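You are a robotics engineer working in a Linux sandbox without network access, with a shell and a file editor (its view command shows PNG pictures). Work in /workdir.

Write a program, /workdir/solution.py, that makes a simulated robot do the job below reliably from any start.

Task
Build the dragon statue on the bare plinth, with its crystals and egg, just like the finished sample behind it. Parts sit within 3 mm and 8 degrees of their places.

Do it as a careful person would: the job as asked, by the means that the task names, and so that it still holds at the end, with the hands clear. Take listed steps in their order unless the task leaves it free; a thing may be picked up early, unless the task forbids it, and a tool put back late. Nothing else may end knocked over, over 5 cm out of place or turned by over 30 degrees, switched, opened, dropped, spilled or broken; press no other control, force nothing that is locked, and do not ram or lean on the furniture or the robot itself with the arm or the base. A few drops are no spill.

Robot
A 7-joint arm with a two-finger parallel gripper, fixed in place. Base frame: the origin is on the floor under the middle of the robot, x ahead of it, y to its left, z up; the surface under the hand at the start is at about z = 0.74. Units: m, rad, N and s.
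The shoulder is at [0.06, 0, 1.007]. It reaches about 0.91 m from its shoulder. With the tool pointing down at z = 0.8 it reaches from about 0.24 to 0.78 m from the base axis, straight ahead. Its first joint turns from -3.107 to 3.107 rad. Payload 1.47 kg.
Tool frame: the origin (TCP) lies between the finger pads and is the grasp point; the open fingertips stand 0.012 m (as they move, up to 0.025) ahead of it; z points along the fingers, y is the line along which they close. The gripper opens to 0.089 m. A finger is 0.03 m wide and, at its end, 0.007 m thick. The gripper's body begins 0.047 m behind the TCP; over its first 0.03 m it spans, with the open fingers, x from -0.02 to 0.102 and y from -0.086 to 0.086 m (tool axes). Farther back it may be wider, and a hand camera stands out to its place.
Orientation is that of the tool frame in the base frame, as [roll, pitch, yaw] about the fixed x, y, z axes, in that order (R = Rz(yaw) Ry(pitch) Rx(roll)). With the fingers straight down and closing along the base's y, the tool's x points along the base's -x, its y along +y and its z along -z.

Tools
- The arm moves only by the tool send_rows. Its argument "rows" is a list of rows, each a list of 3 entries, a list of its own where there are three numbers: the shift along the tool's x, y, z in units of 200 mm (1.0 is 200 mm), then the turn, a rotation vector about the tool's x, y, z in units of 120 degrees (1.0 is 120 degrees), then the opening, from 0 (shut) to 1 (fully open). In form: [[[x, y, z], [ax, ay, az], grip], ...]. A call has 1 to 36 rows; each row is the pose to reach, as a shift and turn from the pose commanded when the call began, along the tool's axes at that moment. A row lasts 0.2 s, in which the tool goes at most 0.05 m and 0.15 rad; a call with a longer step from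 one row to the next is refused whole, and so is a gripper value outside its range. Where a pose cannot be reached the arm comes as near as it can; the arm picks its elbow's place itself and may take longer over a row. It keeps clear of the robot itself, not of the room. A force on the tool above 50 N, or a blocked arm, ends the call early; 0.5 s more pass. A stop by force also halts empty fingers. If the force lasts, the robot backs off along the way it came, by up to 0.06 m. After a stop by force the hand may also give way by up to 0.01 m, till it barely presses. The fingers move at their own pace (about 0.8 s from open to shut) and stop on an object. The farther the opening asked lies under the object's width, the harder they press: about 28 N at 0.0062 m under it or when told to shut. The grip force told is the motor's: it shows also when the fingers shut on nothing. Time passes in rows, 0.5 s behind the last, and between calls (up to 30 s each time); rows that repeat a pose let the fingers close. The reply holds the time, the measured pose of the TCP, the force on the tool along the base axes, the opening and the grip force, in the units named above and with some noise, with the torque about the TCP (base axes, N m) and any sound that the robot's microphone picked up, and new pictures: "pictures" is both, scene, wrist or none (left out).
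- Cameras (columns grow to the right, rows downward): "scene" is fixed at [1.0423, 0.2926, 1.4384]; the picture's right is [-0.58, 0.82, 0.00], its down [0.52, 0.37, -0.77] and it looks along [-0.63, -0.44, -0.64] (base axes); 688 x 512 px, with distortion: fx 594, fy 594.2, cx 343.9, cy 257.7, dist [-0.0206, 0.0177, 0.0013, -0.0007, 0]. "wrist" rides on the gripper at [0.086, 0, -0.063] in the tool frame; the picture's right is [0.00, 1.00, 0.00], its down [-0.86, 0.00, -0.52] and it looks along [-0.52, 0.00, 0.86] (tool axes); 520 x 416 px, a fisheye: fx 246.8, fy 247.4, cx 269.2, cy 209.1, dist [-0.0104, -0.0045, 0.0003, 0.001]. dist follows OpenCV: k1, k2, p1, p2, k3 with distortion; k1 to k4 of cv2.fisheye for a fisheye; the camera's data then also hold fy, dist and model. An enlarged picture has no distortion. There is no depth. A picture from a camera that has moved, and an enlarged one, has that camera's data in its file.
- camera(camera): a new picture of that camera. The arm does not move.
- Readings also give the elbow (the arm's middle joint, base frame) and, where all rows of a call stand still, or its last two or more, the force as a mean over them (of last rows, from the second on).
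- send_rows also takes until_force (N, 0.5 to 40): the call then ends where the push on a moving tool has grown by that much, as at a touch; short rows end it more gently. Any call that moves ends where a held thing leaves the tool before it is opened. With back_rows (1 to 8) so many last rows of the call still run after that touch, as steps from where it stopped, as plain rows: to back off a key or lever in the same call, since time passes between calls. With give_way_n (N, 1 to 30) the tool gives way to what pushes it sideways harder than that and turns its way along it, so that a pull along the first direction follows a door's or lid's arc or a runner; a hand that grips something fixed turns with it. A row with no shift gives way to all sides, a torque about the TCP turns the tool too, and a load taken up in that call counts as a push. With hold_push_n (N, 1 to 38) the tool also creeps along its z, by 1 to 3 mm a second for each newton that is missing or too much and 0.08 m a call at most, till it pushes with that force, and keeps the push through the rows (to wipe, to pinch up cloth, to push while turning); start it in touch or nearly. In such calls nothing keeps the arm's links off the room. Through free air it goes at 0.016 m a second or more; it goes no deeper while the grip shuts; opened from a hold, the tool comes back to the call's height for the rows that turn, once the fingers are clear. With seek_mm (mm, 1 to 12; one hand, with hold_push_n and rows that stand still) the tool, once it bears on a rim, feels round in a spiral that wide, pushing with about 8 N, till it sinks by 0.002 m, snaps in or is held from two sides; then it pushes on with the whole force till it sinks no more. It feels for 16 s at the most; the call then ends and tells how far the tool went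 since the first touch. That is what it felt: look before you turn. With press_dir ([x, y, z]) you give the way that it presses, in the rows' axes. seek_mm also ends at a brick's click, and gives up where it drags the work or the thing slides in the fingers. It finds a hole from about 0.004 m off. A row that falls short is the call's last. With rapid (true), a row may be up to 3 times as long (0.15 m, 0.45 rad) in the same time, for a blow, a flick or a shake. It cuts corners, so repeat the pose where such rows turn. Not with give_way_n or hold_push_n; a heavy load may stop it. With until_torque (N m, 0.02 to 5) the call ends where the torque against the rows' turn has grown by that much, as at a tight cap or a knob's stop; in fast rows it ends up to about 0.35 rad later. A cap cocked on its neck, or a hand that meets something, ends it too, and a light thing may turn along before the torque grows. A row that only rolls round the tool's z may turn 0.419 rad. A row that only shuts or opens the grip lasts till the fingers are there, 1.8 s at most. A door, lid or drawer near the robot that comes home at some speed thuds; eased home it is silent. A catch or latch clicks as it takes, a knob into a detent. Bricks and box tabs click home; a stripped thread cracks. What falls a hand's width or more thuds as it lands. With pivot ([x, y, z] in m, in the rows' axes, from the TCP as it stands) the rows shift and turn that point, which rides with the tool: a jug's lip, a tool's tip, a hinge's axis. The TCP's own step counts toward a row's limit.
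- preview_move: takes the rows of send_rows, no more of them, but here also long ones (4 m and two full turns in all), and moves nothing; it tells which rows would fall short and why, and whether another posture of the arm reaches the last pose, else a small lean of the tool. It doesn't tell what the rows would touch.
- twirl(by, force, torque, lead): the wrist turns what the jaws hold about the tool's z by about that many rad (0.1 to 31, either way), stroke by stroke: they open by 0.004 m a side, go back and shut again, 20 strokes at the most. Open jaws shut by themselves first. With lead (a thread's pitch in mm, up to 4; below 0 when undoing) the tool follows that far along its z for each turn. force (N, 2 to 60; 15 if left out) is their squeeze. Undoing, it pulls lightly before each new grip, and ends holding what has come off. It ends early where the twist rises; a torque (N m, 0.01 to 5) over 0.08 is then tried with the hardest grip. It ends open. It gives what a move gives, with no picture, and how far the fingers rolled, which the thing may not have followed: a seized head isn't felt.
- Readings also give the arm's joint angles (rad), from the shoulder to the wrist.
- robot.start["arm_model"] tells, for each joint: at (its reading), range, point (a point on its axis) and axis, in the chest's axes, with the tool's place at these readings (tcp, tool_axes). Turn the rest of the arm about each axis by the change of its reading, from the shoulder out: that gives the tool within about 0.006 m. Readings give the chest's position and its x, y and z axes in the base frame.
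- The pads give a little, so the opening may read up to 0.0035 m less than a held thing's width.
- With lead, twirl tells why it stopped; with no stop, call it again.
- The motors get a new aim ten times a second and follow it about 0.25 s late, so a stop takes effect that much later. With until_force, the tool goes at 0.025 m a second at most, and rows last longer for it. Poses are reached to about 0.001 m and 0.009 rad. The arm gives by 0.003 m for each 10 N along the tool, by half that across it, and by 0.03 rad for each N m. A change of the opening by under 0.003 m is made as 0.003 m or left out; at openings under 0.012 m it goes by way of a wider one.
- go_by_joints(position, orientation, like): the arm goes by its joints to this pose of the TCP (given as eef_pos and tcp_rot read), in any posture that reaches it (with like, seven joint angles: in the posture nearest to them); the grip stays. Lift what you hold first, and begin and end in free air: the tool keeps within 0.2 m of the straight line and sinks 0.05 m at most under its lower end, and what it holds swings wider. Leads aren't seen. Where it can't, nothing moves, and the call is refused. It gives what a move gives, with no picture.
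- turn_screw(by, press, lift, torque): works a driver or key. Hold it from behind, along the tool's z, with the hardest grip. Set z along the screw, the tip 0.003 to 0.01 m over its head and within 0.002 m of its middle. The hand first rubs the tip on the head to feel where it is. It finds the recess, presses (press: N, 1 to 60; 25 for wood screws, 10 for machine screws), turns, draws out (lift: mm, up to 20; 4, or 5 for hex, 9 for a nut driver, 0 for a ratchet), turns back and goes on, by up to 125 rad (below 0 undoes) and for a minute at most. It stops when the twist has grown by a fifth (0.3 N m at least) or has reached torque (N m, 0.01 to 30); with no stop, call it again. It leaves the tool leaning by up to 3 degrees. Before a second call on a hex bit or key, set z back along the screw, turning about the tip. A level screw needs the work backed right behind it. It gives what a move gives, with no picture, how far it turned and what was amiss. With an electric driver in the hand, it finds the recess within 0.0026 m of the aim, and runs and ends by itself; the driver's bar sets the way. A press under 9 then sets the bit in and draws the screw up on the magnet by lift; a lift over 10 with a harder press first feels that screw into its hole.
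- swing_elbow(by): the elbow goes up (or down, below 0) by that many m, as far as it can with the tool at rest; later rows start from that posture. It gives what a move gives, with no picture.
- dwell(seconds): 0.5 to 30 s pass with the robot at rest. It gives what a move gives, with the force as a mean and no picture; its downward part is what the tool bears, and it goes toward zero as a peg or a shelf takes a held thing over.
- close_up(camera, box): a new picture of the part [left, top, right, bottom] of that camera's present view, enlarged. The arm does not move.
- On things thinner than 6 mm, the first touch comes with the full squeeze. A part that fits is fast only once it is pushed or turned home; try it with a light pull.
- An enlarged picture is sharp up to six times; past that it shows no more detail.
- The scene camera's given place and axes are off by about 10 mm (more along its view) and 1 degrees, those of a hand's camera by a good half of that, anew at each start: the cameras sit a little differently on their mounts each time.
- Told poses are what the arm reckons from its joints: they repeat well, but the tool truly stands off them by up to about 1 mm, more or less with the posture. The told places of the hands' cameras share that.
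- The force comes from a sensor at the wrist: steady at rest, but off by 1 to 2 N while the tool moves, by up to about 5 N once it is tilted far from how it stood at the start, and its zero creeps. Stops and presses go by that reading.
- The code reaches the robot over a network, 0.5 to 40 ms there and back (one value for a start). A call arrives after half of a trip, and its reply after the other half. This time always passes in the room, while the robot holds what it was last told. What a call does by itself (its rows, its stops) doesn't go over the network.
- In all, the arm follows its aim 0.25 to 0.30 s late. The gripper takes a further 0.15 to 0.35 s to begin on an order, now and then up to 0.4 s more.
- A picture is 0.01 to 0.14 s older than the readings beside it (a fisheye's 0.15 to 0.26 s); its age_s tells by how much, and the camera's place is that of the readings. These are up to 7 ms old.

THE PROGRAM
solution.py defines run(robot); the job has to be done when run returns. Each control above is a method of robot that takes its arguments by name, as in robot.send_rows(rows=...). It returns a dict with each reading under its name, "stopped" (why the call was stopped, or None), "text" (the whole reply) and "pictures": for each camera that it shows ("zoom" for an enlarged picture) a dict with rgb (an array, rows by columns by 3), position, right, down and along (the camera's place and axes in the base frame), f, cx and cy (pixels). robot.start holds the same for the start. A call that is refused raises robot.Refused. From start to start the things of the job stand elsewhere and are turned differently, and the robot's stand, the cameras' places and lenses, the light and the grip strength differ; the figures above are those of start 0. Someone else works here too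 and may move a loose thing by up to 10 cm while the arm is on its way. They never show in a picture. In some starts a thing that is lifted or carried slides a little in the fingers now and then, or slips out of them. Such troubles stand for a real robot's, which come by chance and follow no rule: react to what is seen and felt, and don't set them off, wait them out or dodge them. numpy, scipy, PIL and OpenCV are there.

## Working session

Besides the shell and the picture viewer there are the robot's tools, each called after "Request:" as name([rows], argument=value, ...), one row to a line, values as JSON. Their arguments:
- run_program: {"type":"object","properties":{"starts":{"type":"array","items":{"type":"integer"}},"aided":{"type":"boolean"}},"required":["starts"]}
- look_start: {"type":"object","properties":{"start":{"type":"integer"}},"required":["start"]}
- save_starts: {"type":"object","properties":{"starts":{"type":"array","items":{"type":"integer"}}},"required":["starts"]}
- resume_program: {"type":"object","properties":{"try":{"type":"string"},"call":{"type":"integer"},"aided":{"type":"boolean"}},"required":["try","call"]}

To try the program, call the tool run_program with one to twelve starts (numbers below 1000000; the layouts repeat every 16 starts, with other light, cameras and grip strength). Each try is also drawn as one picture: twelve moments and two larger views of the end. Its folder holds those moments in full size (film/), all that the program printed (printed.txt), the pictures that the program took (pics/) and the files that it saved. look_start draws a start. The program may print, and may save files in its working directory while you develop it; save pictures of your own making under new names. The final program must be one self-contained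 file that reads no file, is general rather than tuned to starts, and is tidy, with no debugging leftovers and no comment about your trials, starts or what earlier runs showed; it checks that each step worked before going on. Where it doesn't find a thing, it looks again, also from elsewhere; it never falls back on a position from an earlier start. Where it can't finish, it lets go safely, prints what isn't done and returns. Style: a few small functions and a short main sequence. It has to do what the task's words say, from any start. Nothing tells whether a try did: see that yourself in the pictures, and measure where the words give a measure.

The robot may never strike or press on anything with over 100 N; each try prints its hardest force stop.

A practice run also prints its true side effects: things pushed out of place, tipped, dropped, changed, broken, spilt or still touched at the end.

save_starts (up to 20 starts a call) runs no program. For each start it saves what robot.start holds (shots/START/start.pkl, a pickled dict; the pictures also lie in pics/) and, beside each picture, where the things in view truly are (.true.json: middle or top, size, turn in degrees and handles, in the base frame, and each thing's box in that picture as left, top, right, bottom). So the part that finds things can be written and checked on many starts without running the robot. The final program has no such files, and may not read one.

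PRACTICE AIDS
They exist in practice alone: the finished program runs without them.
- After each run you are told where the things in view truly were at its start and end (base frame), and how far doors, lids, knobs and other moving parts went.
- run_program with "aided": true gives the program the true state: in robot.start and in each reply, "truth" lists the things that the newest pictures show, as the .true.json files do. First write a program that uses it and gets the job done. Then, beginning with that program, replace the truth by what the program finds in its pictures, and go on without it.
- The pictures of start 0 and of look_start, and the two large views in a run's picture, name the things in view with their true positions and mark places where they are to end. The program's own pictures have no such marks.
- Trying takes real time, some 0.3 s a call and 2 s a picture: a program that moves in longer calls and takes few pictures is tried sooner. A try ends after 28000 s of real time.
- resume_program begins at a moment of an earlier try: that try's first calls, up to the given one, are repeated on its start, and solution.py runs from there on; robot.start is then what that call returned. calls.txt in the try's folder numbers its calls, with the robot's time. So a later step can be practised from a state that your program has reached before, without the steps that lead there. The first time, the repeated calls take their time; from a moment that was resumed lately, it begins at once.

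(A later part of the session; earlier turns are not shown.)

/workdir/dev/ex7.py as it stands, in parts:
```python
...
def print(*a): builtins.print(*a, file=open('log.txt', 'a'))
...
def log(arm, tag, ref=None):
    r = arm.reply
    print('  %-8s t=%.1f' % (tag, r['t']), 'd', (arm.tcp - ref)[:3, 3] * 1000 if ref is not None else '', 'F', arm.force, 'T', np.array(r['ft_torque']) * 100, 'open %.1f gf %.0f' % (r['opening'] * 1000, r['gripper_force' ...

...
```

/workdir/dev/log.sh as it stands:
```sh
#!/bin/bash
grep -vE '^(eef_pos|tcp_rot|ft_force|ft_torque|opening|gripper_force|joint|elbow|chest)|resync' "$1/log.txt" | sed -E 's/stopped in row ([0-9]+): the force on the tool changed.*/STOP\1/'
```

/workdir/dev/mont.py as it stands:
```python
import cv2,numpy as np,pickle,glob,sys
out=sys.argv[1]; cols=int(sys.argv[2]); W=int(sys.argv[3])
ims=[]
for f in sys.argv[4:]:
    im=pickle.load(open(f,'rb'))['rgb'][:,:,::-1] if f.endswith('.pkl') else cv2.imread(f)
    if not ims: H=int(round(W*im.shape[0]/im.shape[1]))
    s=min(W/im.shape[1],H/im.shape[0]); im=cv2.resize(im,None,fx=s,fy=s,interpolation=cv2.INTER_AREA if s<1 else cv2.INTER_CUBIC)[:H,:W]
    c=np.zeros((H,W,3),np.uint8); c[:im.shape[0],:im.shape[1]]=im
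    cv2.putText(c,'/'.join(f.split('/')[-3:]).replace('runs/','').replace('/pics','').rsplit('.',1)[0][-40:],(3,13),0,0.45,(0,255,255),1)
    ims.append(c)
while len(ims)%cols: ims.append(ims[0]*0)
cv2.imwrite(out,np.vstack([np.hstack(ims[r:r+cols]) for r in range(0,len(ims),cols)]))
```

Request:
run_program(starts=[1,2,3,4,5,6,7,8,10,11], aided=true)

```text
start 1: the program ran to its end; ended at 239 s after 162 calls; force stops 0; side effects: none; picture: runs/010_start1/film.png
truly, at the start (base frame, m): dragon body middle [0.485, 0.012, 0.803], turned -90.0 degrees; dragon tail middle [0.483, -0.369, 0.793], turned -90.0 degrees; tall crystal middle [0.48, -0.48, 0.799], turned -90.0 degrees; short crystal middle [0.58, 0.1, 0.788], turned -90.0 degrees; dragon egg middle [0.48, 0.105, 0.785], turned -90.0 degrees; right dragon wing middle [0.661, -0.396, 0.817], turned -90.0 degrees; left dragon wing middle [0.663, 0.034, 0.817], turned -90.0 degrees; dragon neck middle [0.578, -0.46, 0.792], turned 0.0 degrees; dragon head middle [0.57, -0.005, 0.79], turned -90.0 degrees; bare dragon plinth middle [0.59, -0.19, 0.77], turned -90.0 degrees; figurine board middle [0.57, -0.19, 0.764], turned -90.0 degrees
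truly, at the end (base frame, m): dragon body middle [0.6, -0.188, 0.813], turned -90.0 degrees; dragon tail middle [0.584, -0.266, 0.803], turned -88.0 degrees; tall crystal middle [0.628, -0.112, 0.809], turned -90.0 degrees; short crystal middle [0.552, -0.112, 0.798], turned -90.0 degrees; dragon egg middle [0.544, -0.178, 0.795], turned -90.0 degrees; right dragon wing middle [0.637, -0.234, 0.899], turned -90.0 degrees; left dragon wing middle [0.564, -0.234, 0.899], turned -90.0 degrees; dragon neck middle [0.6, -0.168, 0.876], turned -90.0 degrees; dragon head middle [0.6, -0.156, 0.924], turned -90.0 degrees; bare dragon plinth middle [0.59, -0.19, 0.77], turned -90.0 degrees; figurine board middle [0.57, -0.19, 0.764], turned -90.0 degrees; sample dragon statue middle [0.853, -0.076, 0.841], turned -80.0 degrees
truly, parts that move: reel deck play button slides from 0 (shut) to 2 (open) mm: -0 at the start, -0 to -0 on the way, -0 at the end; reel deck stop button slides from 0 (shut) to 2 (open) mm: -0 at the start, -0 to -0 on the way, -0 at the end

start 2: the program ran to its end; ended at 160 s after 123 calls; force stops 0; side effects: none; picture: runs/010_start2/film.png
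truly, at the start (base frame, m): dragon body middle [0.535, 0.012, 0.803], turned -90.0 degrees; dragon tail middle [0.533, -0.369, 0.793], turned -90.0 degrees; tall crystal middle [0.53, -0.48, 0.799], turned -90.0 degrees; short crystal middle [0.63, 0.1, 0.788], turned -90.0 degrees; dragon egg middle [0.53, 0.105, 0.785], turned -90.0 degrees; right dragon wing middle [0.711, -0.396, 0.817], turned -90.0 degrees; left dragon wing middle [0.713, 0.034, 0.817], turned -90.0 degrees; dragon neck middle [0.628, -0.46, 0.792], turned 0.0 degrees; dragon head middle [0.62, -0.005, 0.79], turned -90.0 degrees; bare dragon plinth middle [0.64, -0.19, 0.77], turned -90.0 degrees; figurine board middle [0.62, -0.19, 0.764], turned -90.0 degrees
truly, at the end (base frame, m): dragon body middle [0.577, -0.001, 0.807], turned -135.0 degrees; dragon tail middle [0.634, -0.266, 0.803], turned -88.0 degrees; tall crystal middle [0.678, -0.112, 0.809], turned -90.0 degrees; short crystal middle [0.602, -0.112, 0.798], turned -90.0 degrees; dragon egg middle [0.523, -0.183, 0.769], turned -81.0 degrees; right dragon wing middle [0.712, -0.396, 0.817], turned -90.0 degrees; left dragon wing middle [0.713, 0.034, 0.817], turned -90.0 degrees; dragon neck middle [0.628, -0.46, 0.792], turned 0.0 degrees; dragon head middle [0.622, -0.007, 0.792], turned -90.0 degrees; bare dragon plinth middle [0.64, -0.19, 0.77], turned -90.0 degrees; figurine board middle [0.62, -0.19, 0.764], turned -90.0 degrees; red patch plug middle [0.702, 0.214, 0.747], turned 180.0 degrees; red patch plug middle [0.788, 0.214, 0.747], turned 180.0 degrees; sample dragon statue middle [0.88, -0.1, 0.841], turned -90.0 degrees; green patch plug middle [0.827, 0.214, 0.747], turned -180.0 degrees; red patch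 lead middle [0.745, 0.32, 0.743]
truly, parts that move: reel deck play button slides from 0 (shut) to 2 (open) mm: -0 at the start, -0 to -0 on the way, -0 at the end; reel deck stop button slides from 0 (shut) to 2 (open) mm: -0 at the start, -0 to -0 on the way, -0 at the end

start 3: the program ran to its end; ended at 271 s after 199 calls; force stops 0; side effects: none; picture: runs/010_start3/film.png
truly, at the start (base frame, m): dragon body middle [0.485, 0.112, 0.803], turned -90.0 degrees; dragon tail middle [0.483, -0.269, 0.793], turned -90.0 degrees; tall crystal middle [0.48, -0.38, 0.799], turned -90.0 degrees; short crystal middle [0.58, 0.2, 0.788], turned -90.0 degrees; dragon egg middle [0.48, 0.205, 0.785], turned -90.0 degrees; right dragon wing middle [0.661, -0.296, 0.817], turned -90.0 degrees; left dragon wing middle [0.664, 0.134, 0.817], turned -90.0 degrees; dragon neck middle [0.578, -0.36, 0.792], turned 0.0 degrees; dragon head middle [0.57, 0.095, 0.79], turned -90.0 degrees; bare dragon plinth middle [0.59, -0.09, 0.77], turned -90.0 degrees; figurine board middle [0.57, -0.09, 0.764], turned -90.0 degrees
truly, at the end (base frame, m): dragon body middle [0.6, -0.088, 0.813], turned -91.0 degrees; dragon tail middle [0.604, -0.228, 0.769], turned 140.0 degrees; tall crystal middle [0.628, -0.012, 0.809], turned -90.0 degrees; short crystal middle [0.552, -0.012, 0.798], turned -90.0 degrees; dragon egg middle [0.544, -0.078, 0.795], turned -90.0 degrees; right dragon wing middle [0.636, -0.135, 0.899], turned -91.0 degrees; left dragon wing middle [0.564, -0.134, 0.899], turned -91.0 degrees; dragon neck middle [0.6, -0.067, 0.876], turned -92.0 degrees; dragon head middle [0.6, -0.056, 0.924], turned -90.0 degrees; bare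 dragon plinth middle [0.59, -0.09, 0.77], turned -90.0 degrees; figurine board middle [0.57, -0.09, 0.764], turned -90.0 degrees; sample dragon statue middle [0.847, 0.069, 0.841], turned -81.0 degrees

start 4: the program ran to its end; ended at 315 s after 236 calls; force stops 0; side effects: none; picture: runs/010_start4/film.png
truly, at the start (base frame, m): dragon body middle [0.435, 0.062, 0.803], turned -90.0 degrees; dragon tail middle [0.433, -0.319, 0.793], turned -90.0 degrees; tall crystal middle [0.43, -0.43, 0.799], turned -90.0 degrees; short crystal middle [0.53, 0.15, 0.788], turned -90.0 degrees; dragon egg middle [0.43, 0.155, 0.785], turned -90.0 degrees; right dragon wing middle [0.611, -0.346, 0.817], turned -90.0 degrees; left dragon wing middle [0.614, 0.084, 0.817], turned -90.0 degrees; dragon neck middle [0.528, -0.41, 0.792], turned 0.0 degrees; dragon head middle [0.52, 0.046, 0.79], turned -90.0 degrees; bare dragon plinth middle [0.54, -0.14, 0.77], turned -90.0 degrees; figurine board middle [0.52, -0.14, 0.764], turned -90.0 degrees
truly, at the end (base frame, m): dragon body middle [0.55, -0.138, 0.813], turned -90.0 degrees; dragon tail middle [0.588, -0.276, 0.769], turned 139.0 degrees; tall crystal middle [0.579, -0.063, 0.809], turned -90.0 degrees; short crystal middle [0.502, -0.063, 0.798], turned -90.0 degrees; dragon egg middle [0.411, -0.1, 0.769], turned 7.0 degrees; right dragon wing middle [0.586, -0.184, 0.899], turned -90.0 degrees; left dragon wing middle [0.514, -0.184, 0.899], turned -90.0 degrees; dragon neck middle [0.55, -0.118, 0.876], turned -87.0 degrees; dragon head middle [0.549, -0.106, 0.924], turned -85.0 degrees; bare dragon plinth middle [0.54, -0.14, 0.77], turned -90.0 degrees; figurine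 board middle [0.52, -0.14, 0.764], turned -90.0 degrees; sample dragon statue middle [0.786, -0.042, 0.841], turned -84.0 degrees

start 5: the program ran to its end; ended at 276 s after 199 calls; force stops 0; side effects: none; picture: runs/010_start5/film.png
truly, at the start (base frame, m): dragon body middle [0.535, 0.012, 0.803], turned -90.0 degrees; dragon tail middle [0.533, -0.369, 0.793], turned -90.0 degrees; tall crystal middle [0.53, -0.48, 0.799], turned -90.0 degrees; short crystal middle [0.63, 0.1, 0.788], turned -90.0 degrees; dragon egg middle [0.53, 0.105, 0.785], turned -90.0 degrees; right dragon wing middle [0.711, -0.396, 0.817], turned -90.0 degrees; left dragon wing middle [0.713, 0.034, 0.817], turned -90.0 degrees; dragon neck middle [0.628, -0.46, 0.792], turned 0.0 degrees; dragon head middle [0.62, -0.005, 0.79], turned -90.0 degrees; bare dragon plinth middle [0.64, -0.19, 0.77], turned -90.0 degrees; figurine board middle [0.62, -0.19, 0.764], turned -90.0 degrees
truly, at the end (base frame, m): dragon body middle [0.65, -0.188, 0.813], turned -90.0 degrees; dragon tail middle [0.651, -0.323, 0.776], turned 140.0 degrees; tall crystal middle [0.678, -0.112, 0.809], turned -90.0 degrees; short crystal middle [0.602, -0.112, 0.798], turned -90.0 degrees; dragon egg middle [0.594, -0.178, 0.795], turned -90.0 degrees; right dragon wing middle [0.686, -0.234, 0.899], turned -90.0 degrees; left dragon wing middle [0.614, -0.234, 0.899], turned -90.0 degrees; dragon neck middle [0.65, -0.168, 0.876], turned -90.0 degrees; dragon head middle [0.649, -0.156, 0.924], turned -88.0 degrees; bare dragon plinth middle [0.64, -0.19, 0.77], turned -90.0 degrees; figurine board middle [0.62, -0.19, 0.764], turned -90.0 degrees; sample dragon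 statue middle [0.904, -0.05, 0.841], turned -83.0 degrees

start 6: the program ran to its end; ended at 288 s after 199 calls; force stops 0; side effects: none; picture: runs/010_start6/film.png
truly, at the start (base frame, m): dragon body middle [0.485, 0.012, 0.803], turned -90.0 degrees; dragon tail middle [0.483, -0.369, 0.793], turned -90.0 degrees; tall crystal middle [0.48, -0.48, 0.799], turned -90.0 degrees; short crystal middle [0.58, 0.1, 0.788], turned -90.0 degrees; dragon egg middle [0.48, 0.105, 0.785], turned -90.0 degrees; right dragon wing middle [0.661, -0.396, 0.817], turned -90.0 degrees; left dragon wing middle [0.663, 0.034, 0.817], turned -90.0 degrees; dragon neck middle [0.578, -0.46, 0.792], turned 0.0 degrees; dragon head middle [0.57, -0.005, 0.79], turned -90.0 degrees; reel deck wind button middle [0.432, 0.475, 0.894], slid to -0.0 (shut 0.0, open 0.002); reel deck play button middle [0.474, 0.475, 0.894], slid to -0.0 (shut 0.0, open 0.002); reel deck rewind button middle [0.39, 0.475, 0.894], slid to -0.0 (shut 0.0, open 0.002); reel deck stop button middle [0.516, 0.475, 0.894], slid to -0.0 (shut 0.0, open 0.002); reel deck zero button middle [0.558, 0.475, 0.894], slid to -0.0 (shut 0.0, open 0.002); red patch plug middle [0.652, 0.214, 0.747], turned 180.0 degrees; red patch lead middle [0.695, 0.32, 0.743]
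truly, at the end (base frame, m): dragon body middle [0.6, -0.188, 0.813], turned -90.0 degrees; dragon tail middle [0.598, -0.33, 0.769], turned 140.0 degrees; tall crystal middle [0.628, -0.113, 0.809], turned -90.0 degrees; short crystal middle [0.552, -0.112, 0.798], turned -90.0 degrees; dragon egg middle [0.544, -0.178, 0.795], turned -90.0 degrees; right dragon wing middle [0.636, -0.234, 0.899], turned -90.0 degrees; left dragon wing middle [0.564, -0.234, 0.899], turned -90.0 degrees; dragon neck middle [0.6, -0.168, 0.876], turned -90.0 degrees; dragon head middle [0.6, -0.156, 0.924], turned -90.0 degrees; bare dragon plinth middle [0.59, -0.19, 0.77], turned -90.0 degrees; figurine board middle [0.57, -0.19, 0.764], turned -90.0 degrees; sample dragon statue middle [0.836, -0.032, 0.841], turned -92.0 degrees
truly, parts that move: reel deck wind button slides from 0 (shut) to 2 (open) mm: -0 at the start, -0 to -0 on the way, -0 at the end; reel deck play button slides from 0 (shut) to 2 (open) mm: -0 at the start, -0 to -0 on the way, -0 at the end; reel deck rewind button slides from 0 (shut) to 2 (open) mm: -0 at the start, -0 to -0 on the way, -0 at the end; reel deck stop button slides from 0 (shut) to 2 (open) mm: -0 at the start, -0 to -0 on the way, -0 at the end; reel deck zero button slides from 0 (shut) to 2 (open) mm: -0 at the start, -0 to -0 on the way, -0 at the end

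start 7: the program ran to its end; ended at 344 s after 273 calls; force stops 0; side effects: none; picture: runs/010_start7/film.png
truly, at the start (base frame, m): dragon body middle [0.535, 0.012, 0.803], turned -90.0 degrees; dragon tail middle [0.533, -0.369, 0.793], turned -90.0 degrees; tall crystal middle [0.53, -0.48, 0.799], turned -90.0 degrees; short crystal middle [0.63, 0.1, 0.788], turned -90.0 degrees; dragon egg middle [0.53, 0.105, 0.785], turned -90.0 degrees; right dragon wing middle [0.711, -0.396, 0.817], turned -90.0 degrees; left dragon wing middle [0.713, 0.034, 0.817], turned -90.0 degrees; dragon neck middle [0.628, -0.46, 0.792], turned 0.0 degrees; dragon head middle [0.62, -0.005, 0.79], turned -90.0 degrees; reel deck rewind button middle [0.44, 0.475, 0.894], slid to -0.0 (shut 0.0, open 0.002); reel deck wind button middle [0.482, 0.475, 0.894], slid to -0.0 (shut 0.0, open 0.002); reel deck play button middle [0.524, 0.475, 0.894], slid to -0.0 (shut 0.0, open 0.002); reel deck stop button middle [0.566, 0.475, 0.894], slid to -0.0 (shut 0.0, open 0.002); red patch plug middle [0.702, 0.214, 0.747], turned 180.0 degrees; reel deck zero button middle [0.608, 0.475, 0.894], slid to -0.0 (shut 0.0, open 0.002); reel deck speed knob middle [0.195, 0.475, 0.9], turned to 0.0 degrees (shut 0.0, open 60.0)
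truly, at the end (base frame, m): dragon body middle [0.65, -0.188, 0.813], turned -89.0 degrees; dragon tail middle [0.631, -0.34, 0.769], turned 118.0 degrees; tall crystal middle [0.678, -0.112, 0.809], turned -90.0 degrees; short crystal middle [0.602, -0.112, 0.798], turned -90.0 degrees; dragon egg middle [0.594, -0.179, 0.795], turned -90.0 degrees; right dragon wing middle [0.686, -0.234, 0.899], turned -89.0 degrees; left dragon wing middle [0.615, -0.235, 0.899], turned -89.0 degrees; dragon neck middle [0.645, -0.067, 0.777], turned -90.0 degrees; dragon head middle [0.65, -0.118, 0.799], turned 133.0 degrees; bare dragon plinth middle [0.64, -0.19, 0.77], turned -90.0 degrees; figurine board middle [0.62, -0.19, 0.764], turned -90.0 degrees; sample dragon statue middle [0.901, -0.017, 0.841], turned -93.0 degrees
truly, parts that move: reel deck rewind button slides from 0 (shut) to 2 (open) mm: -0 at the start, -0 to -0 on the way, -0 at the end; reel deck wind button slides from 0 (shut) to 2 (open) mm: -0 at the start, -0 to -0 on the way, -0 at the end; reel deck play button slides from 0 (shut) to 2 (open) mm: -0 at the start, -0 to -0 on the way, -0 at the end; reel deck stop button slides from 0 (shut) to 2 (open) mm: -0 at the start, -0 to -0 on the way, -0 at the end; reel deck zero button slides from 0 (shut) to 2 (open) mm: -0 at the start, -0 to -0 on the way, -0 at the end; reel deck speed knob turns from 0 (shut) to 60 (open) degrees: 0 at the start, 0 to 0 on the way, 0 at the end

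start 8: the program ran to its end; ended at 284 s after 199 calls; force stops 0; side effects: none; picture: runs/010_start8/film.png
truly, at the start (base frame, m): dragon body middle [0.535, 0.012, 0.803], turned -90.0 degrees; dragon tail middle [0.533, -0.369, 0.793], turned -90.0 degrees; tall crystal middle [0.53, -0.48, 0.799], turned -90.0 degrees; short crystal middle [0.63, 0.1, 0.788], turned -90.0 degrees; dragon egg middle [0.53, 0.105, 0.785], turned -90.0 degrees; right dragon wing middle [0.711, -0.396, 0.817], turned -90.0 degrees; left dragon wing middle [0.713, 0.034, 0.817], turned -90.0 degrees; dragon neck middle [0.628, -0.46, 0.792], turned 0.0 degrees; dragon head middle [0.62, -0.005, 0.79], turned -90.0 degrees; bare dragon plinth middle [0.64, -0.19, 0.77], turned -90.0 degrees; figurine board middle [0.62, -0.19, 0.764], turned -90.0 degrees
truly, at the end (base frame, m): dragon body middle [0.65, -0.188, 0.813], turned -90.0 degrees; dragon tail middle [0.652, -0.324, 0.778], turned 152.0 degrees; tall crystal middle [0.678, -0.112, 0.809], turned -90.0 degrees; short crystal middle [0.602, -0.112, 0.798], turned -90.0 degrees; dragon egg middle [0.594, -0.178, 0.795], turned -90.0 degrees; right dragon wing middle [0.686, -0.234, 0.899], turned -90.0 degrees; left dragon wing middle [0.614, -0.234, 0.898], turned -90.0 degrees; dragon neck middle [0.65, -0.167, 0.876], turned -90.0 degrees; dragon head middle [0.65, -0.155, 0.924], turned -89.0 degrees; bare dragon plinth middle [0.64, -0.19, 0.77], turned -90.0 degrees; figurine board middle [0.62, -0.19, 0.764], turned -90.0 degrees; sample dragon statue middle [0.913, -0.028, 0.841], turned -84.0 degrees

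start 10: the program ran to its end; ended at 283 s after 199 calls; force stops 0; side effects: none; picture: runs/010_start10/film.png
truly, at the start (base frame, m): dragon body middle [0.535, 0.062, 0.803], turned -90.0 degrees; dragon tail middle [0.533, -0.319, 0.793], turned -90.0 degrees; tall crystal middle [0.53, -0.43, 0.799], turned -90.0 degrees; short crystal middle [0.63, 0.15, 0.788], turned -90.0 degrees; dragon egg middle [0.53, 0.155, 0.785], turned -90.0 degrees; right dragon wing middle [0.711, -0.346, 0.817], turned -90.0 degrees; left dragon wing middle [0.714, 0.084, 0.817], turned -90.0 degrees; dragon neck middle [0.628, -0.41, 0.792], turned 0.0 degrees; dragon head middle [0.62, 0.045, 0.79], turned -90.0 degrees; bare dragon plinth middle [0.64, -0.14, 0.77], turned -90.0 degrees; figurine board middle [0.62, -0.14, 0.764], turned -90.0 degrees
truly, at the end (base frame, m): dragon body middle [0.65, -0.138, 0.813], turned -90.0 degrees; dragon tail middle [0.634, -0.215, 0.803], turned -90.0 degrees; tall crystal middle [0.678, -0.062, 0.809], turned -90.0 degrees; short crystal middle [0.602, -0.062, 0.798], turned -90.0 degrees; dragon egg middle [0.594, -0.128, 0.795], turned -90.0 degrees; right dragon wing middle [0.686, -0.184, 0.898], turned -90.0 degrees; left dragon wing middle [0.58, -0.187, 0.788], turned 121.0 degrees; dragon neck middle [0.65, -0.117, 0.876], turned -90.0 degrees; dragon head middle [0.65, -0.106, 0.924], turned -90.0 degrees; bare dragon plinth middle [0.64, -0.14, 0.77], turned -90.0 degrees; figurine board middle [0.62, -0.14, 0.764], turned -90.0 degrees; sample dragon statue middle [0.903, 0.034, 0.841], turned -91.0 degrees
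truly, parts that move: reel deck play button slides from 0 (shut) to 2 (open) mm: -0 at the start, -0 to -0 on the way, -0 at the end; reel deck stop button slides from 0 (shut) to 2 (open) mm: -0 at the start, -0 to -0 on the way, -0 at the end

start 11: the program ran to its end; ended at 278 s after 199 calls; force stops 0; side effects: none; picture: runs/010_start11/film.png
truly, at the start (base frame, m): dragon body middle [0.485, 0.012, 0.803], turned -90.0 degrees; dragon tail middle [0.483, -0.369, 0.793], turned -90.0 degrees; tall crystal middle [0.48, -0.48, 0.799], turned -90.0 degrees; short crystal middle [0.58, 0.1, 0.788], turned -90.0 degrees; dragon egg middle [0.48, 0.105, 0.785], turned -90.0 degrees; right dragon wing middle [0.661, -0.396, 0.817], turned -90.0 degrees; left dragon wing middle [0.663, 0.034, 0.817], turned -90.0 degrees; dragon neck middle [0.578, -0.46, 0.792], turned 0.0 degrees; dragon head middle [0.57, -0.005, 0.79], turned -90.0 degrees; bare dragon plinth middle [0.59, -0.19, 0.77], turned -90.0 degrees; figurine board middle [0.57, -0.19, 0.764], turned -90.0 degrees; red patch plug middle [0.652, 0.214, 0.747], turned 180.0 degrees
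truly, at the end (base frame, m): dragon body middle [0.6, -0.188, 0.813], turned -90.0 degrees; dragon tail middle [0.603, -0.33, 0.777], turned 161.0 degrees; tall crystal middle [0.628, -0.112, 0.809], turned -90.0 degrees; short crystal middle [0.552, -0.112, 0.798], turned -90.0 degrees; dragon egg middle [0.544, -0.178, 0.795], turned -90.0 degrees; right dragon wing middle [0.636, -0.234, 0.899], turned -90.0 degrees; left dragon wing middle [0.563, -0.234, 0.899], turned -90.0 degrees; dragon neck middle [0.6, -0.168, 0.876], turned -90.0 degrees; dragon head middle [0.6, -0.156, 0.924], turned -90.0 degrees; bare dragon plinth middle [0.59, -0.19, 0.77], turned -90.0 degrees; figurine board middle [0.57, -0.19, 0.764], turned -90.0 degrees; sample dragon statue middle [0.861, -0.112, 0.841], turned -105.0 degrees
truly, parts that move: reel deck stop button slides from 0 (shut) to 2 (open) mm: -0 at the start, -0 to -0 on the way, -0 at the end
```

```bash
cd /workdir; cat > dev/t10.py <<'EOF'
import re,sys,glob,numpy as np
for d in sys.argv[1:]:
    L=open(d+'/log.txt').read().split('\n'); name=None; out={}
    for l in L:
        m=re.match(r'(.*) plan ',l)
        if m: name=m.group(1); out[name]={'p':0,'x':''}; continue
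        m=re.match(r'\s+truth (\w+) in tool \[(.*?)\] \[.*\] yaw (\S+) tilt (\S+)',l)
        if m: out[name][m.group(1)]=(np.array(m.group(2).split(),float),float(m.group(3)),float(m.group(4)))
        if 'probe' in l: out[name]['p']+=1
        if 'LOST' in l: out[name]['x']+='LOST'
        m=re.match(r'\s+(\w+)\s+t=.* open (\S+) gf',l)
        if m: out[name]['o'+m.group(1)]=m.group(2)
    print(d)
    for n,o in out.items():
        ch=[(k,o[k][0]-o['shut'][0],o[k][2],o[k][1]) for k in ('lift','hover') if k in o]
        if o['x'] or o['p']!=1 or any(np.linalg.norm(c[1])>1.6 or c[2]>2 for c in ch):
            print('   ',n,'probes',o['p'],o['x'],'shut tilt',o['shut'][2],' '.join('%s d=%s tilt %d yaw %d'%(k,np.round(d,1),t,y) for k,d,t,y in ch),'open',[o.get('o'+k) for k in ('shut','out','lift','over','hover')])
EOF
python3 dev/t10.py runs/010_start{1,2,3,4,5,6,7,8,10,11}; grep -B8 -A22 LOST runs/010_start2/log.txt | cut -c1-260 | grep -vE '^(eef_pos|tcp_rot|ft_force|ft_torque|joint|elbow|chest)'
```

```text
runs/010_start1
    egg probes 1  shut tilt 3.0 lift d=[ 0.3  0.2 -0.7] tilt 3 yaw -90 hover d=[-0.3  0.3  0.2] tilt 3 yaw -90 open ['25.7', '25.7', '25.7', '25.7', '25.7']
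    right wing probes 1  shut tilt 1.0 lift d=[-0.4 -0.4  0. ] tilt 5 yaw -89 hover d=[ 0.6 -0.6 -0.6] tilt 1 yaw -88 open ['12.5', '12.0', '12.0', '12.0', '12.0']
runs/010_start2
    egg probes 13  shut tilt 3.0 lift d=[0.1 0.3 0.3] tilt 3 yaw -90 hover d=[ 0.1  0.9 -0.1] tilt 3 yaw -90 open ['25.7', '25.7', '25.7', '25.7', '25.7']
    body probes 0 LOST shut tilt 0.0 lift d=[ 12.3 -42.7 145.2] tilt 52 yaw -135 hover d=[ 12.3 -42.7 145.2] tilt 52 yaw -135 open ['48.5', '48.5', '38.8', None, None]
runs/010_start3
    tail probes 13  shut tilt 0.0 lift d=[-0.6  0.8 -0.4] tilt 1 yaw -88 hover d=[1.  0.5 0.3] tilt 4 yaw -87 open ['20.0', '20.0', '20.0', '19.6', '19.6']
    neck probes 1  shut tilt 1.0 lift d=[0.6 0.1 0.4] tilt 1 yaw 0 hover d=[1.4 1.7 3. ] tilt 2 yaw -94 open ['22.1', '22.1', '22.1', '21.6', '21.6']
runs/010_start4
    tail probes 13  shut tilt 1.0 lift d=[ 2.6 -0.2 16.3] tilt 39 yaw -85 hover d=[ 1.8  0.5 16.7] tilt 39 yaw -85 open ['20.0', '20.0', '20.0', '20.0', '20.0']
    egg probes 13  shut tilt 4.0 lift d=[ 0.1 -0.1 -0.4] tilt 4 yaw -90 hover d=[ 0.1 -0.6 -0.6] tilt 4 yaw -90 open ['25.6', '25.6', '25.6', '25.6', '25.6']
    short crystal probes 1  shut tilt 1.0 lift d=[-0.1  0.5 -0.2] tilt 1 yaw -90 hover d=[ 0.3  0.1 -2.4] tilt 1 yaw -90 open ['18.4', '18.4', '18.4', '18.4', '18.4']
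runs/010_start5
    tail probes 13  shut tilt 2.0 lift d=[0.1 0.5 0.6] tilt 2 yaw -88 hover d=[0.3 0.2 0.7] tilt 2 yaw -88 open ['20.0', '20.0', '20.0', '20.0', '20.0']
    egg probes 1  shut tilt 3.0 lift d=[ 0.1 -0.5  0.3] tilt 3 yaw -90 hover d=[ 0.4 -0.5 -0.4] tilt 3 yaw -90 open ['25.6', '25.6', '25.6', '25.6', '25.6']
    neck probes 1  shut tilt 0.0 lift d=[ 0.1  0.  -0.2] tilt 4 yaw 0 hover d=[ 1.2 -0.1  0. ] tilt 0 yaw -90 open ['22.0', '22.0', '22.0', '22.0', '22.0']
    right wing probes 1  shut tilt 1.0 lift d=[ 0.1 -0.4 -0.4] tilt 7 yaw -89 hover d=[0.1 0.  0.1] tilt 1 yaw -89 open ['12.0', '12.0', '12.0', '12.0', '12.0']
    left wing probes 1  shut tilt 1.0 lift d=[0.6 1.  1.1] tilt 6 yaw -89 hover d=[0.3 0.3 0.3] tilt 1 yaw -89 open ['12.0', '12.0', '12.0', '12.0', '12.0']
runs/010_start6
    tail probes 13  shut tilt 2.0 lift d=[ 0.3 -0.4  0.1] tilt 2 yaw -88 hover d=[-0.1  0.7 -0.1] tilt 2 yaw -88 open ['20.0', '20.0', '20.0', '20.0', '20.0']
    egg probes 1  shut tilt 3.0 lift d=[ 0.2  0.  -0.1] tilt 3 yaw -90 hover d=[-0.5 -0.4  0. ] tilt 3 yaw -90 open ['25.5', '25.5', '25.5', '25.5', '25.5']
    right wing probes 1  shut tilt 1.0 lift d=[-0.2 -0.5  0.1] tilt 5 yaw -89 hover d=[ 0.3 -0.5 -0.2] tilt 1 yaw -89 open ['11.8', '11.8', '11.8', '11.8', '11.8']
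runs/010_start7
    tail probes 13  shut tilt 3.0 lift d=[0.2 0.1 0.1] tilt 3 yaw -89 hover d=[ 0.  -0.4 -0.2] tilt 3 yaw -89 open ['20.3', '19.9', '19.9', '19.9', '19.9']
    egg probes 1  shut tilt 3.0 lift d=[-0.1 -0.2 -0.3] tilt 3 yaw -90 hover d=[ 0.3 -0.1  0. ] tilt 3 yaw -90 open ['25.5', '25.5', '25.5', '25.5', '25.5']
    body probes 13  shut tilt 0.0 lift d=[ 0.2 -0.6  0. ] tilt 0 yaw -90 hover d=[-0.4 -0.1  2.4] tilt 1 yaw -91 open ['48.3', '48.3', '48.3', '48.3', '48.3']
    neck probes 13  shut tilt 0.0 lift d=[ 0.5 -0.1 -0.8] tilt 4 yaw 0 hover d=[0.8 0.2 2.5] tilt 1 yaw -87 open ['22.0', '22.0', '22.0', '22.0', '21.7']
    right wing probes 1  shut tilt 1.0 lift d=[ 0.9 -0.6 -0.4] tilt 7 yaw -89 hover d=[ 0.9 -0.5  2.6] tilt 4 yaw -89 open ['12.3', '12.3', '12.3', '11.9', '11.9']
    left wing probes 1  shut tilt 1.0 lift d=[ 0.  -0.2  1.1] tilt 6 yaw -89 hover d=[ 0.3 -0.1  0.3] tilt 1 yaw -90 open ['11.9', '11.9', '11.9', '11.9', '11.9']
runs/010_start8
    tail probes 13  shut tilt 1.0 lift d=[ 0.7 -0.1 -0.5] tilt 1 yaw -87 hover d=[ 0.5  0.3 -0.7] tilt 1 yaw -87 open ['20.0', '20.0', '20.0', '20.0', '20.0']
    neck probes 1  shut tilt 0.0 lift d=[-0.1  0.2 -0.1] tilt 4 yaw 0 hover d=[-1.   0.2 -0.1] tilt 0 yaw -90 open ['21.6', '21.6', '21.6', '21.6', '21.6']
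    right wing probes 1  shut tilt 0.0 lift d=[0.5 0.3 0.7] tilt 7 yaw -90 hover d=[-0.3  0.8  0. ] tilt 0 yaw -90 open ['12.0', '12.0', '12.0', '12.0', '12.0']
    left wing probes 1  shut tilt 1.0 lift d=[-0.3 -0.3  0. ] tilt 6 yaw -89 hover d=[-1.   0.5  0.1] tilt 1 yaw -89 open ['12.0', '12.0', '12.0', '12.0', '12.0']
runs/010_start10
    tail probes 1  shut tilt 1.0 lift d=[ 0.5  0.3 -0.7] tilt 0 yaw -87 hover d=[ 0.7 -0.4  0.3] tilt 3 yaw -87 open ['20.0', '20.0', '20.0', '20.0', '19.5']
    neck probes 1  shut tilt 0.0 lift d=[ 0.3  0.  -0.9] tilt 4 yaw 0 hover d=[ 0.1 -0.3  0. ] tilt 0 yaw -90 open ['22.1', '22.1', '22.1', '22.1', '22.1']
    right wing probes 1  shut tilt 1.0 lift d=[ 0.4 -0.3 -1.5] tilt 9 yaw -89 hover d=[-0.2 -0.3 -0.5] tilt 1 yaw -89 open ['12.0', '12.0', '12.0', '12.0', '12.0']
    left wing probes 13  shut tilt 0.0 lift d=[-0.9 -0.2  3.3] tilt 9 yaw -90 hover d=[-1.5 -0.1  5.8] tilt 7 yaw -90 open ['12.0', '12.0', '12.0', '12.0', '12.0']
runs/010_start11
    tail probes 13  shut tilt 3.0 lift d=[-0.5 -0.7  0.4] tilt 3 yaw -88 hover d=[-0.1 -0.2  0.2] tilt 3 yaw -88 open ['20.0', '20.0', '20.0', '20.0', '20.0']
    egg probes 1  shut tilt 4.0 lift d=[ 0.1 -0.5  0.3] tilt 4 yaw -90 hover d=[ 0.3 -0.6 -0.8] tilt 4 yaw -90 open ['25.5', '25.5', '25.5', '25.5', '25.5']
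    right wing probes 1  shut tilt 1.0 lift d=[-0.3 -0.2 -0.9] tilt 5 yaw -89 hover d=[-0.8  0.7 -0.7] tilt 1 yaw -89 open ['11.8', '11.8', '11.8', '11.8', '11.8']
body plan 9.5 [180.   0.  92.] [80.4 15.3 14.6]
  down     t=152.9 d [-0.1  0.4 -0.3] F [-0.4  0.5 -0.3] T [-6. -5.  0.] open 62.1 gf 0  
  shut     t=155.1 d [0.  0.2 0.1] F [ 1.1  2.2 -0.2] T [ 7. -8. -2.] open 48.5 gf 24  
    truth shut in tool [ 4.   0.3 35.3] [0.534, 0.012, 0.804] yaw -90.0 tilt 0
  out      t=156.2 d [-0.3 -0.5 19.8] F [-0.3  0.2 -2.3] T [-1. -5.  0.] open 48.5 gf 24  
  lift     t=157.7 d [  0.1  -0.1 148.2] F [-0.5  0.2 -0.3] T [-3. -7. -1.] open 38.8 gf 0 stopped in row 4: the held thing left the tool; the commanded pose is now the measured one 
    truth lift in tool [ 16.3 -42.4 180.5] [0.577, -0.001, 0.807] yaw -135.0 tilt 52
    truth hover in tool [ 16.3 -42.4 180.5] [0.577, -0.001, 0.807] yaw -135.0 tilt 52
LOST body t: 157.7
opening: 0.0388
gripper_force: 0.0
heard: thud
stopped in row 4: the held thing left the tool; the commanded pose is now the measured one
    truth lost in tool [ 16.5 -42.6 180.2] [0.577, -0.001, 0.807] yaw -135.0 tilt 52
```

```bash
cd /workdir; dev/log.sh runs/010_start5 | sed -n 2,27p | cut -c1-130;  dev/log.sh runs/010_start2 | grep -A24 'egg plan' | cut -c1-130; dev/log.sh runs/010_start4 | sed -n 2,12p | cut -c1-130; dev/log.sh runs/010_start7 | grep -A26 'body plan' | cut -c1-130
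```

```text
tail plan 9.6 [180.   0.  68.] [68.3 26.  17.3]
  down     t=6.9 d [ 0.   0.1 -0.2] F [ 0.1 -0.3 -0.7] T [6. 2. 0.] open 33.6 gf 0  
  shut     t=9.3 d [-0.1  0.2 -0.3] F [-0.3  0.1 -0.5] T [2. 0. 0.] open 20.0 gf 22  
    truth shut in tool [22.9 16.1  7.3] [0.533, -0.37, 0.793] yaw -88.0 tilt 2
  out      t=10.4 d [ 0.1  0.2 20.1] F [ 0.2 -0.5 -0.5] T [10.  3. -1.] open 20.0 gf 22  
  lift     t=12.0 d [  0.4   0.3 145.2] F [ 0.1  0.  -0.8] T [1. 1. 1.] open 20.0 gf 22  
    truth lift in tool [23.  16.6  7.9] [0.533, -0.37, 0.938] yaw -88.0 tilt 2
  over     t=13.0 d [  0.5  -0.1 135.7] F [ 0.2  0.3 -0.4] T [-2.  3.  0.] open 20.0 gf 22  
  hover    t=14.2 d [ 0.1 -0.5 40.3] F [-0.4 -0.4 -0.2] T [ 5. -7.  0.] open 20.0 gf 22  
    truth hover in tool [23.2 16.3  8. ] [0.633, -0.267, 0.843] yaw -88.0 tilt 2
  probe0   t=17.4 d [-0.4  0.5 12. ] F [ 0.4 -0.2 -0.6] T [4. 9. 0.] open 20.0 gf 22 STOP8
  probe1   t=20.4 d [ 2.4  0.1 14.4] F [ 0.1 -0.2  0.2] T [ 3.  3. -1.] open 20.0 gf 22 STOP5
  probe2   t=23.5 d [ 0.2  1.9 14.4] F [-0.1 -0.1  0.3] T [ 1. -2. -1.] open 20.0 gf 22 STOP5
  probe3   t=26.7 d [-2.4 -0.1 14.4] F [-0.2 -0.1  0.6] T [ 2. -3.  0.] open 20.0 gf 21 STOP6
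  probe4   t=29.7 d [ 0.1 -2.3 14.6] F [0.1 0.1 0.2] T [-2.  4.  0.] open 20.0 gf 22 STOP5
  probe5   t=32.8 d [ 2.4  2.7 14.5] F [0.  0.1 0.3] T [-1.  2. -1.] open 20.0 gf 22 STOP5
  probe6   t=36.0 d [-2.2  2.6 14.4] F [ 0.  -0.1  0.3] T [2. 1. 0.] open 20.0 gf 21 STOP5
  probe7   t=39.0 d [-2.5 -2.7 14.5] F [ 0.1 -0.1 -0.2] T [2. 3. 0.] open 20.0 gf 22 STOP5
  probe8   t=42.2 d [ 2.7 -2.5 14.4] F [ 0.7 -0.4  0.6] T [ 5. 10.  0.] open 20.0 gf 21 STOP6
  probe9   t=45.5 d [ 5.7 -0.  14.6] F [ 0.6 -0.1  0.7] T [ 0.  7. -2.] open 20.0 gf 22 STOP6
  probe10  t=48.5 d [ 0.1  4.8 14.6] F [ 0.1 -0.1  0.6] T [3. 1. 0.] open 20.0 gf 22 STOP5
  probe11  t=51.5 d [-4.8 -0.2 14.4] F [ 0.4 -0.2 -0.1] T [ 2.  7. -1.] open 20.0 gf 22 STOP5
  probe12  t=54.6 d [ 0.3 -5.2 14.2] F [0.  0.  0.1] T [ 1.  3. -1.] open 20.0 gf 22 STOP5
  push     t=59.7 d [ 2.9 -5.8 13.4] F [-3.6  2.1 18.8] T [-10.  19.  -5.] open 19.6 gf 21  
  open     t=61.8 d [ 2.6 -5.4 13.8] F [0.4 0.1 0.2] T [-1.  6.  0.] open 26.4 gf 0  
  away     t=64.2 d [ -0.8   0.7 133.7] F [ 0.   0.1 -0.5] T [-1.  0. -1.] open 26.4 gf 0  
egg plan 9.4 [  0.   0. 108.] [142.3  30.4  20. ]
  down     t=33.7 d [ 0.  -0.1 -0.2] F [ 0.2 -0.1 -0.1] T [1. 1. 0.] open 39.6 gf 0  
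  shut     t=36.1 d [0.1 0.1 0.8] F [ 0.1  0.2 -0.5] T [-2.  2.  0.] open 25.7 gf 21  
    truth shut in tool [ 0.1 -0.3 17. ] [0.529, 0.105, 0.785] yaw -90.0 tilt 3
  out      t=37.2 d [-0.2  0.1 20.5] F [ 0.  -0.2 -0.5] T [3. 1. 0.] open 25.7 gf 21  
  lift     t=38.6 d [ -0.1   0.  145.1] F [ 0.2  0.  -0.2] T [0. 3. 0.] open 25.7 gf 21  
    truth lift in tool [ 0.2 -0.  17.3] [0.529, 0.105, 0.929] yaw -90.0 tilt 3
  over     t=40.7 d [  0.2   2.  135. ] F [-0.4  0.  -0.5] T [ 0. -6.  0.] open 25.7 gf 21  
  hover    t=42.7 d [ 0.2  0.1 40.7] F [-0.6 -0.1 -0.5] T [ 1. -9.  0.] open 25.7 gf 21  
    truth hover in tool [ 0.2  0.6 16.9] [0.594, -0.178, 0.835] yaw -90.0 tilt 3
  probe0   t=46.0 d [ 0.  -0.1  9.8] F [-0.5  0.1 -0.4] T [ 0. -1.  0.] open 25.7 gf 22 STOP8
  probe1   t=49.4 d [ 2.5 -0.1 12.4] F [0.2 0.3 0. ] T [-4.  3.  0.] open 25.7 gf 22 STOP7
  probe2   t=52.5 d [ 0.2  2.8 12.4] F [ 0.  -0.1  0.6] T [2. 0. 1.] open 25.7 gf 21 STOP6
  probe3   t=56.0 d [-1.3 -0.2 11.1] F [ 1.1 -0.2  0.5] T [-1. -7.  0.] open 25.7 gf 22 STOP7
  probe4   t=59.3 d [ 0.3 -2.9 12.4] F [-0.2  0.5  0.4] T [-8. -1. -1.] open 25.7 gf 21 STOP6
  probe5   t=62.4 d [ 3.   2.4 12.4] F [0.  0.  0.2] T [0. 1. 1.] open 25.7 gf 21 STOP6
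  probe6   t=65.7 d [-1.9  2.3 12.4] F [0.  0.2 0.5] T [-4. -2.  0.] open 25.7 gf 22 STOP6
  probe7   t=69.0 d [-2.  -2.9 12.3] F [-0.1  0.2  0.5] T [-5. -3.  0.] open 25.7 gf 21 STOP6
  probe8   t=72.4 d [ 3.1 -2.8 12.1] F [ 0.2 -0.3  0.2] T [3. 2. 0.] open 25.7 gf 22 STOP6
  probe9   t=75.6 d [ 5.2 -0.2 12.1] F [-0.5  0.5  0.5] T [-6. -3.  1.] open 25.7 gf 21 STOP6
  probe10  t=78.9 d [ 0.1  4.7 12.2] F [0.1 0.1 0.1] T [-2.  1.  0.] open 25.7 gf 21 STOP7
  probe11  t=82.2 d [-4.9 -0.1 12.2] F [-0.4  0.4  0.3] T [-6. -7.  0.] open 25.7 gf 21 STOP6
  probe12  t=85.4 d [ 0.6 -4.8 12.1] F [ 0.   0.1 -0.2] T [-2. -1. -1.] open 25.7 gf 22 STOP6
  push     t=90.3 d [ 4.3 -5.6 10.1] F [-1.8  2.1 15.7] T [-1. -3.  0.] open 25.7 gf 21  
  open     t=91.8 d [ 4.4 -5.8 10. ] F [-0.5  0.1 -0.1] T [-2. -7. -1.] open 32.8 gf 0  
tail plan 9.6 [180.   0.  68.] [177.9  26.   17.3]
  down     t=6.9 d [-0.   0.2  0. ] F [ 0.1 -0.1  0.2] T [2. 1. 0.] open 34.4 gf 0  
  shut     t=9.9 d [-0.1  0.4 -0.1] F [-0.1 -0.1  0.2] T [1. 0. 1.] open 20.0 gf 28  
    truth shut in tool [23.  16.1  7.7] [0.433, -0.32, 0.793] yaw -89.0 tilt 1
  out      t=11.1 d [-0.1 -0.1 20. ] F [-0.1 -0.1 -0.4] T [ 2. -1.  0.] open 20.0 gf 28  
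  lift     t=12.4 d [ -0.3  -0.1 145.3] F [-0.2 -0.1 -0.1] T [ 2. -2. -1.] open 20.0 gf 28  
    truth lift in tool [25.6 15.9 24. ] [0.433, -0.323, 0.922] yaw -85.0 tilt 39
  over     t=13.7 d [  0.    0.9 135.9] F [-0.1 -0.3 -0.5] T [ 5. -1.  0.] open 20.0 gf 28  
  hover    t=14.9 d [ 0.3 -0.8 40.7] F [-0.1 -0.2  0. ] T [ 4. -2.  0.] open 20.0 gf 28  
    truth hover in tool [24.8 16.6 24.4] [0.533, -0.219, 0.827] yaw -85.0 tilt 39
  probe0   t=17.3 d [-0.1 -0.8 18.4] F [-0.8 -0.1  1.4] T [6. 0. 0.] open 20.0 gf 27 STOP4
body plan 9.5 [180.   0.  92.] [80.4 15.3 14.6]
  down     t=146.1 d [ 0.1 -0.4 -0.1] F [-0.2  0.   0.2] T [ 1. -3.  0.] open 61.9 gf 0  
  shut     t=148.4 d [ 0.3 -0.4  0.1] F [ 1.3 -0.2  0.1] T [  5. -15.  -1.] open 48.3 gf 22  
    truth shut in tool [ 3.3  0.6 35.3] [0.534, 0.012, 0.804] yaw -90.0 tilt 0
  out      t=149.6 d [-0.2  0.2 19.7] F [-0.2  0.1 -1.7] T [ 1. -5. -1.] open 48.3 gf 22  
  lift     t=150.9 d [ -0.3  -0.2 147.1] F [-0.3  0.2 -1.9] T [-3. -4.  0.] open 48.3 gf 22  
    truth lift in tool [ 3.5 -0.  35.3] [0.534, 0.012, 0.951] yaw -90.0 tilt 0
  over     t=153.2 d [ -0.3   0.4 137.6] F [-0.1  0.2 -1.6] T [-2. -3. -1.] open 48.3 gf 22  
  hover    t=155.1 d [ 0.3  0.2 40.5] F [-0.3  0.  -1.7] T [ 1. -5.  0.] open 48.3 gf 22  
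    truth hover in tool [ 2.9  0.5 37.7] [0.649, -0.187, 0.852] yaw -91.0 tilt 1
  probe0   t=158.1 d [ 0.6 -0.5 15.4] F [ 0.2  0.1 -1.6] T [ 3. -6.  1.] open 48.3 gf 22 STOP7
  probe1   t=161.1 d [ 2.5 -0.2 17.4] F [ 0.   0.  -1.6] T [ 1.  0. -1.] open 48.3 gf 22 STOP5
  probe2   t=163.8 d [ 0.4  2.6 17.4] F [-0.1 -0.1 -1.3] T [ 3. -1. -1.] open 48.3 gf 22 STOP4
  probe3   t=166.6 d [-2.1  0.1 17.6] F [-0.2  0.1 -1.4] T [ 0. -3. -1.] open 48.3 gf 22 STOP4
  probe4   t=169.5 d [ 0.  -3.  17.5] F [-0.1  0.  -1.3] T [ 3.  0. -1.] open 48.3 gf 22 STOP4
  probe5   t=172.3 d [ 2.4  2.5 17.4] F [-0.3  0.  -1.1] T [ 3. -1. -1.] open 48.3 gf 22 STOP5
  probe6   t=175.1 d [-2.3  2.2 17.4] F [ 0.1  0.  -1.3] T [ 2.  3. -2.] open 48.3 gf 22 STOP4
  probe7   t=178.1 d [-2.4 -2.8 17.6] F [-0.3  0.  -1.3] T [ 2. -3.  0.] open 48.3 gf 22 STOP5
  probe8   t=180.9 d [ 2.9 -2.4 17.6] F [-0.2  0.  -1.3] T [ 0. -1.  0.] open 48.3 gf 22 STOP5
  probe9   t=183.8 d [ 5.7 -0.4 17.2] F [-0.1 -0.2 -1.6] T [ 4.  0. -1.] open 48.3 gf 22 STOP4
  probe10  t=186.6 d [ 0.3  5.1 17.3] F [ 0.2 -0.1 -1.7] T [3. 2. 0.] open 48.3 gf 22 STOP4
  probe11  t=189.4 d [-4.6 -0.3 17.6] F [-0.1  0.  -1.6] T [ 2. -1.  0.] open 48.3 gf 22 STOP4
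  probe12  t=192.1 d [-0.1 -5.5 17.6] F [ 0.1  0.  -1.5] T [ 2.  2. -1.] open 48.3 gf 22 STOP4
  push     t=197.6 d [ 3.6 -6.1 16.3] F [-6.1  2.3 23. ] T [-1. 38. -4.] open 48.3 gf 22  
  open     t=199.6 d [ 3.4 -6.  17. ] F [-0.2 -0.2  0.3] T [ 3. -4. -1.] open 55.6 gf 0  
  away     t=201.6 d [ 0.2 -0.3 95.4] F [-0.1 -0.3 -0.5] T [ 3.  0. -3.] open 55.6 gf 0  
neck plan 8.6 [180.   7.  74.] [ 3.7 10.4 16.7]
```

View /workdir/runs/010_start2/film.png

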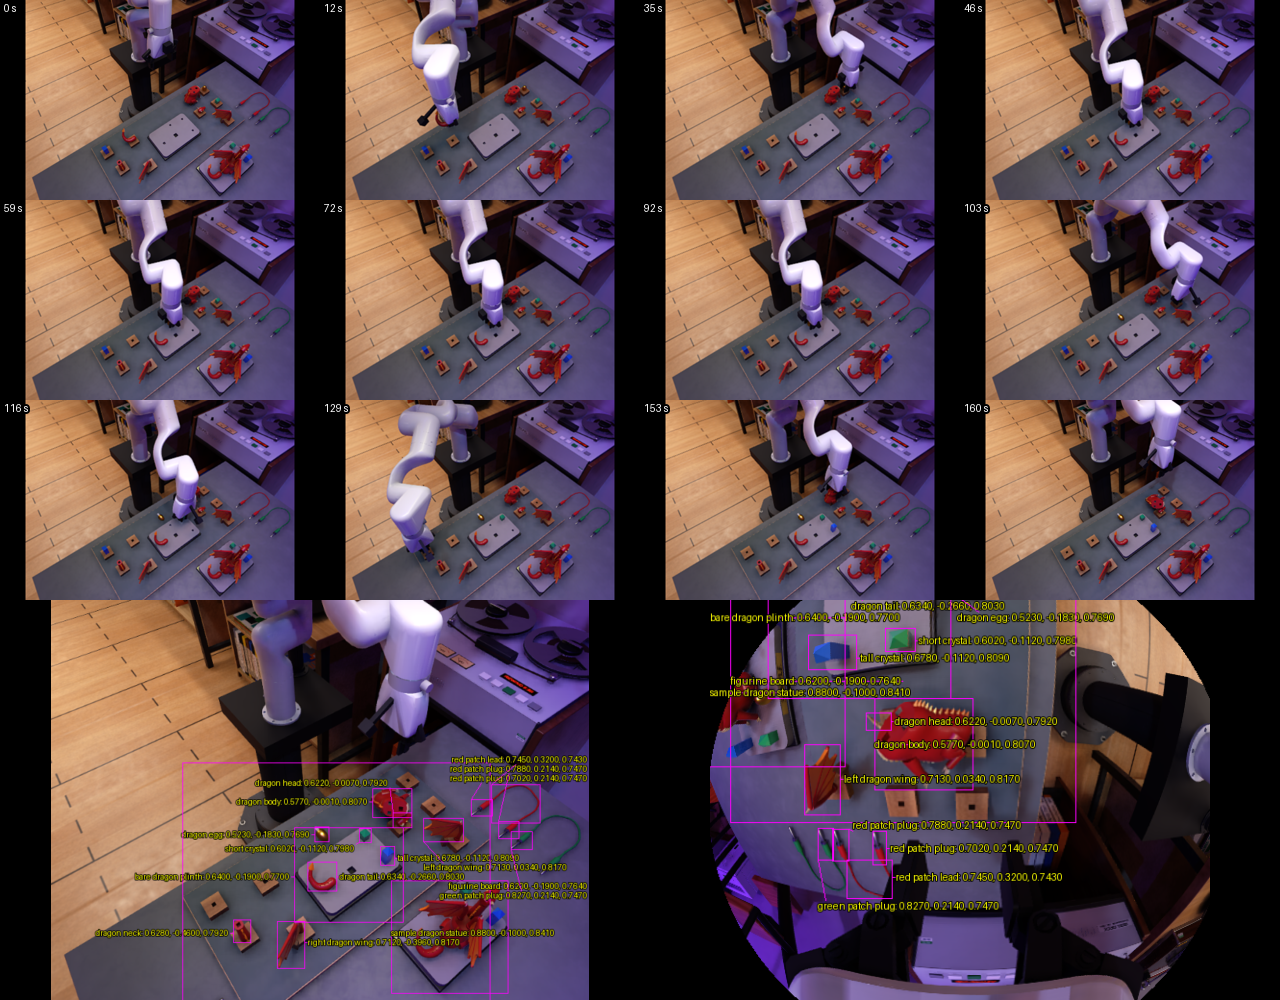

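```bash
cd /workdir; python3 dev/mont.py v/a.png 4 480 runs/010_start1/{tail,egg,shortcrystal,body,neck,rightwing,leftwing,head}_hover.pkl runs/010_start4/tail_hover.pkl runs/010_start10/leftwing_{shut,hover}.pkl runs/010_start7/neck_hover.pkl
```

```text
(no output)
```

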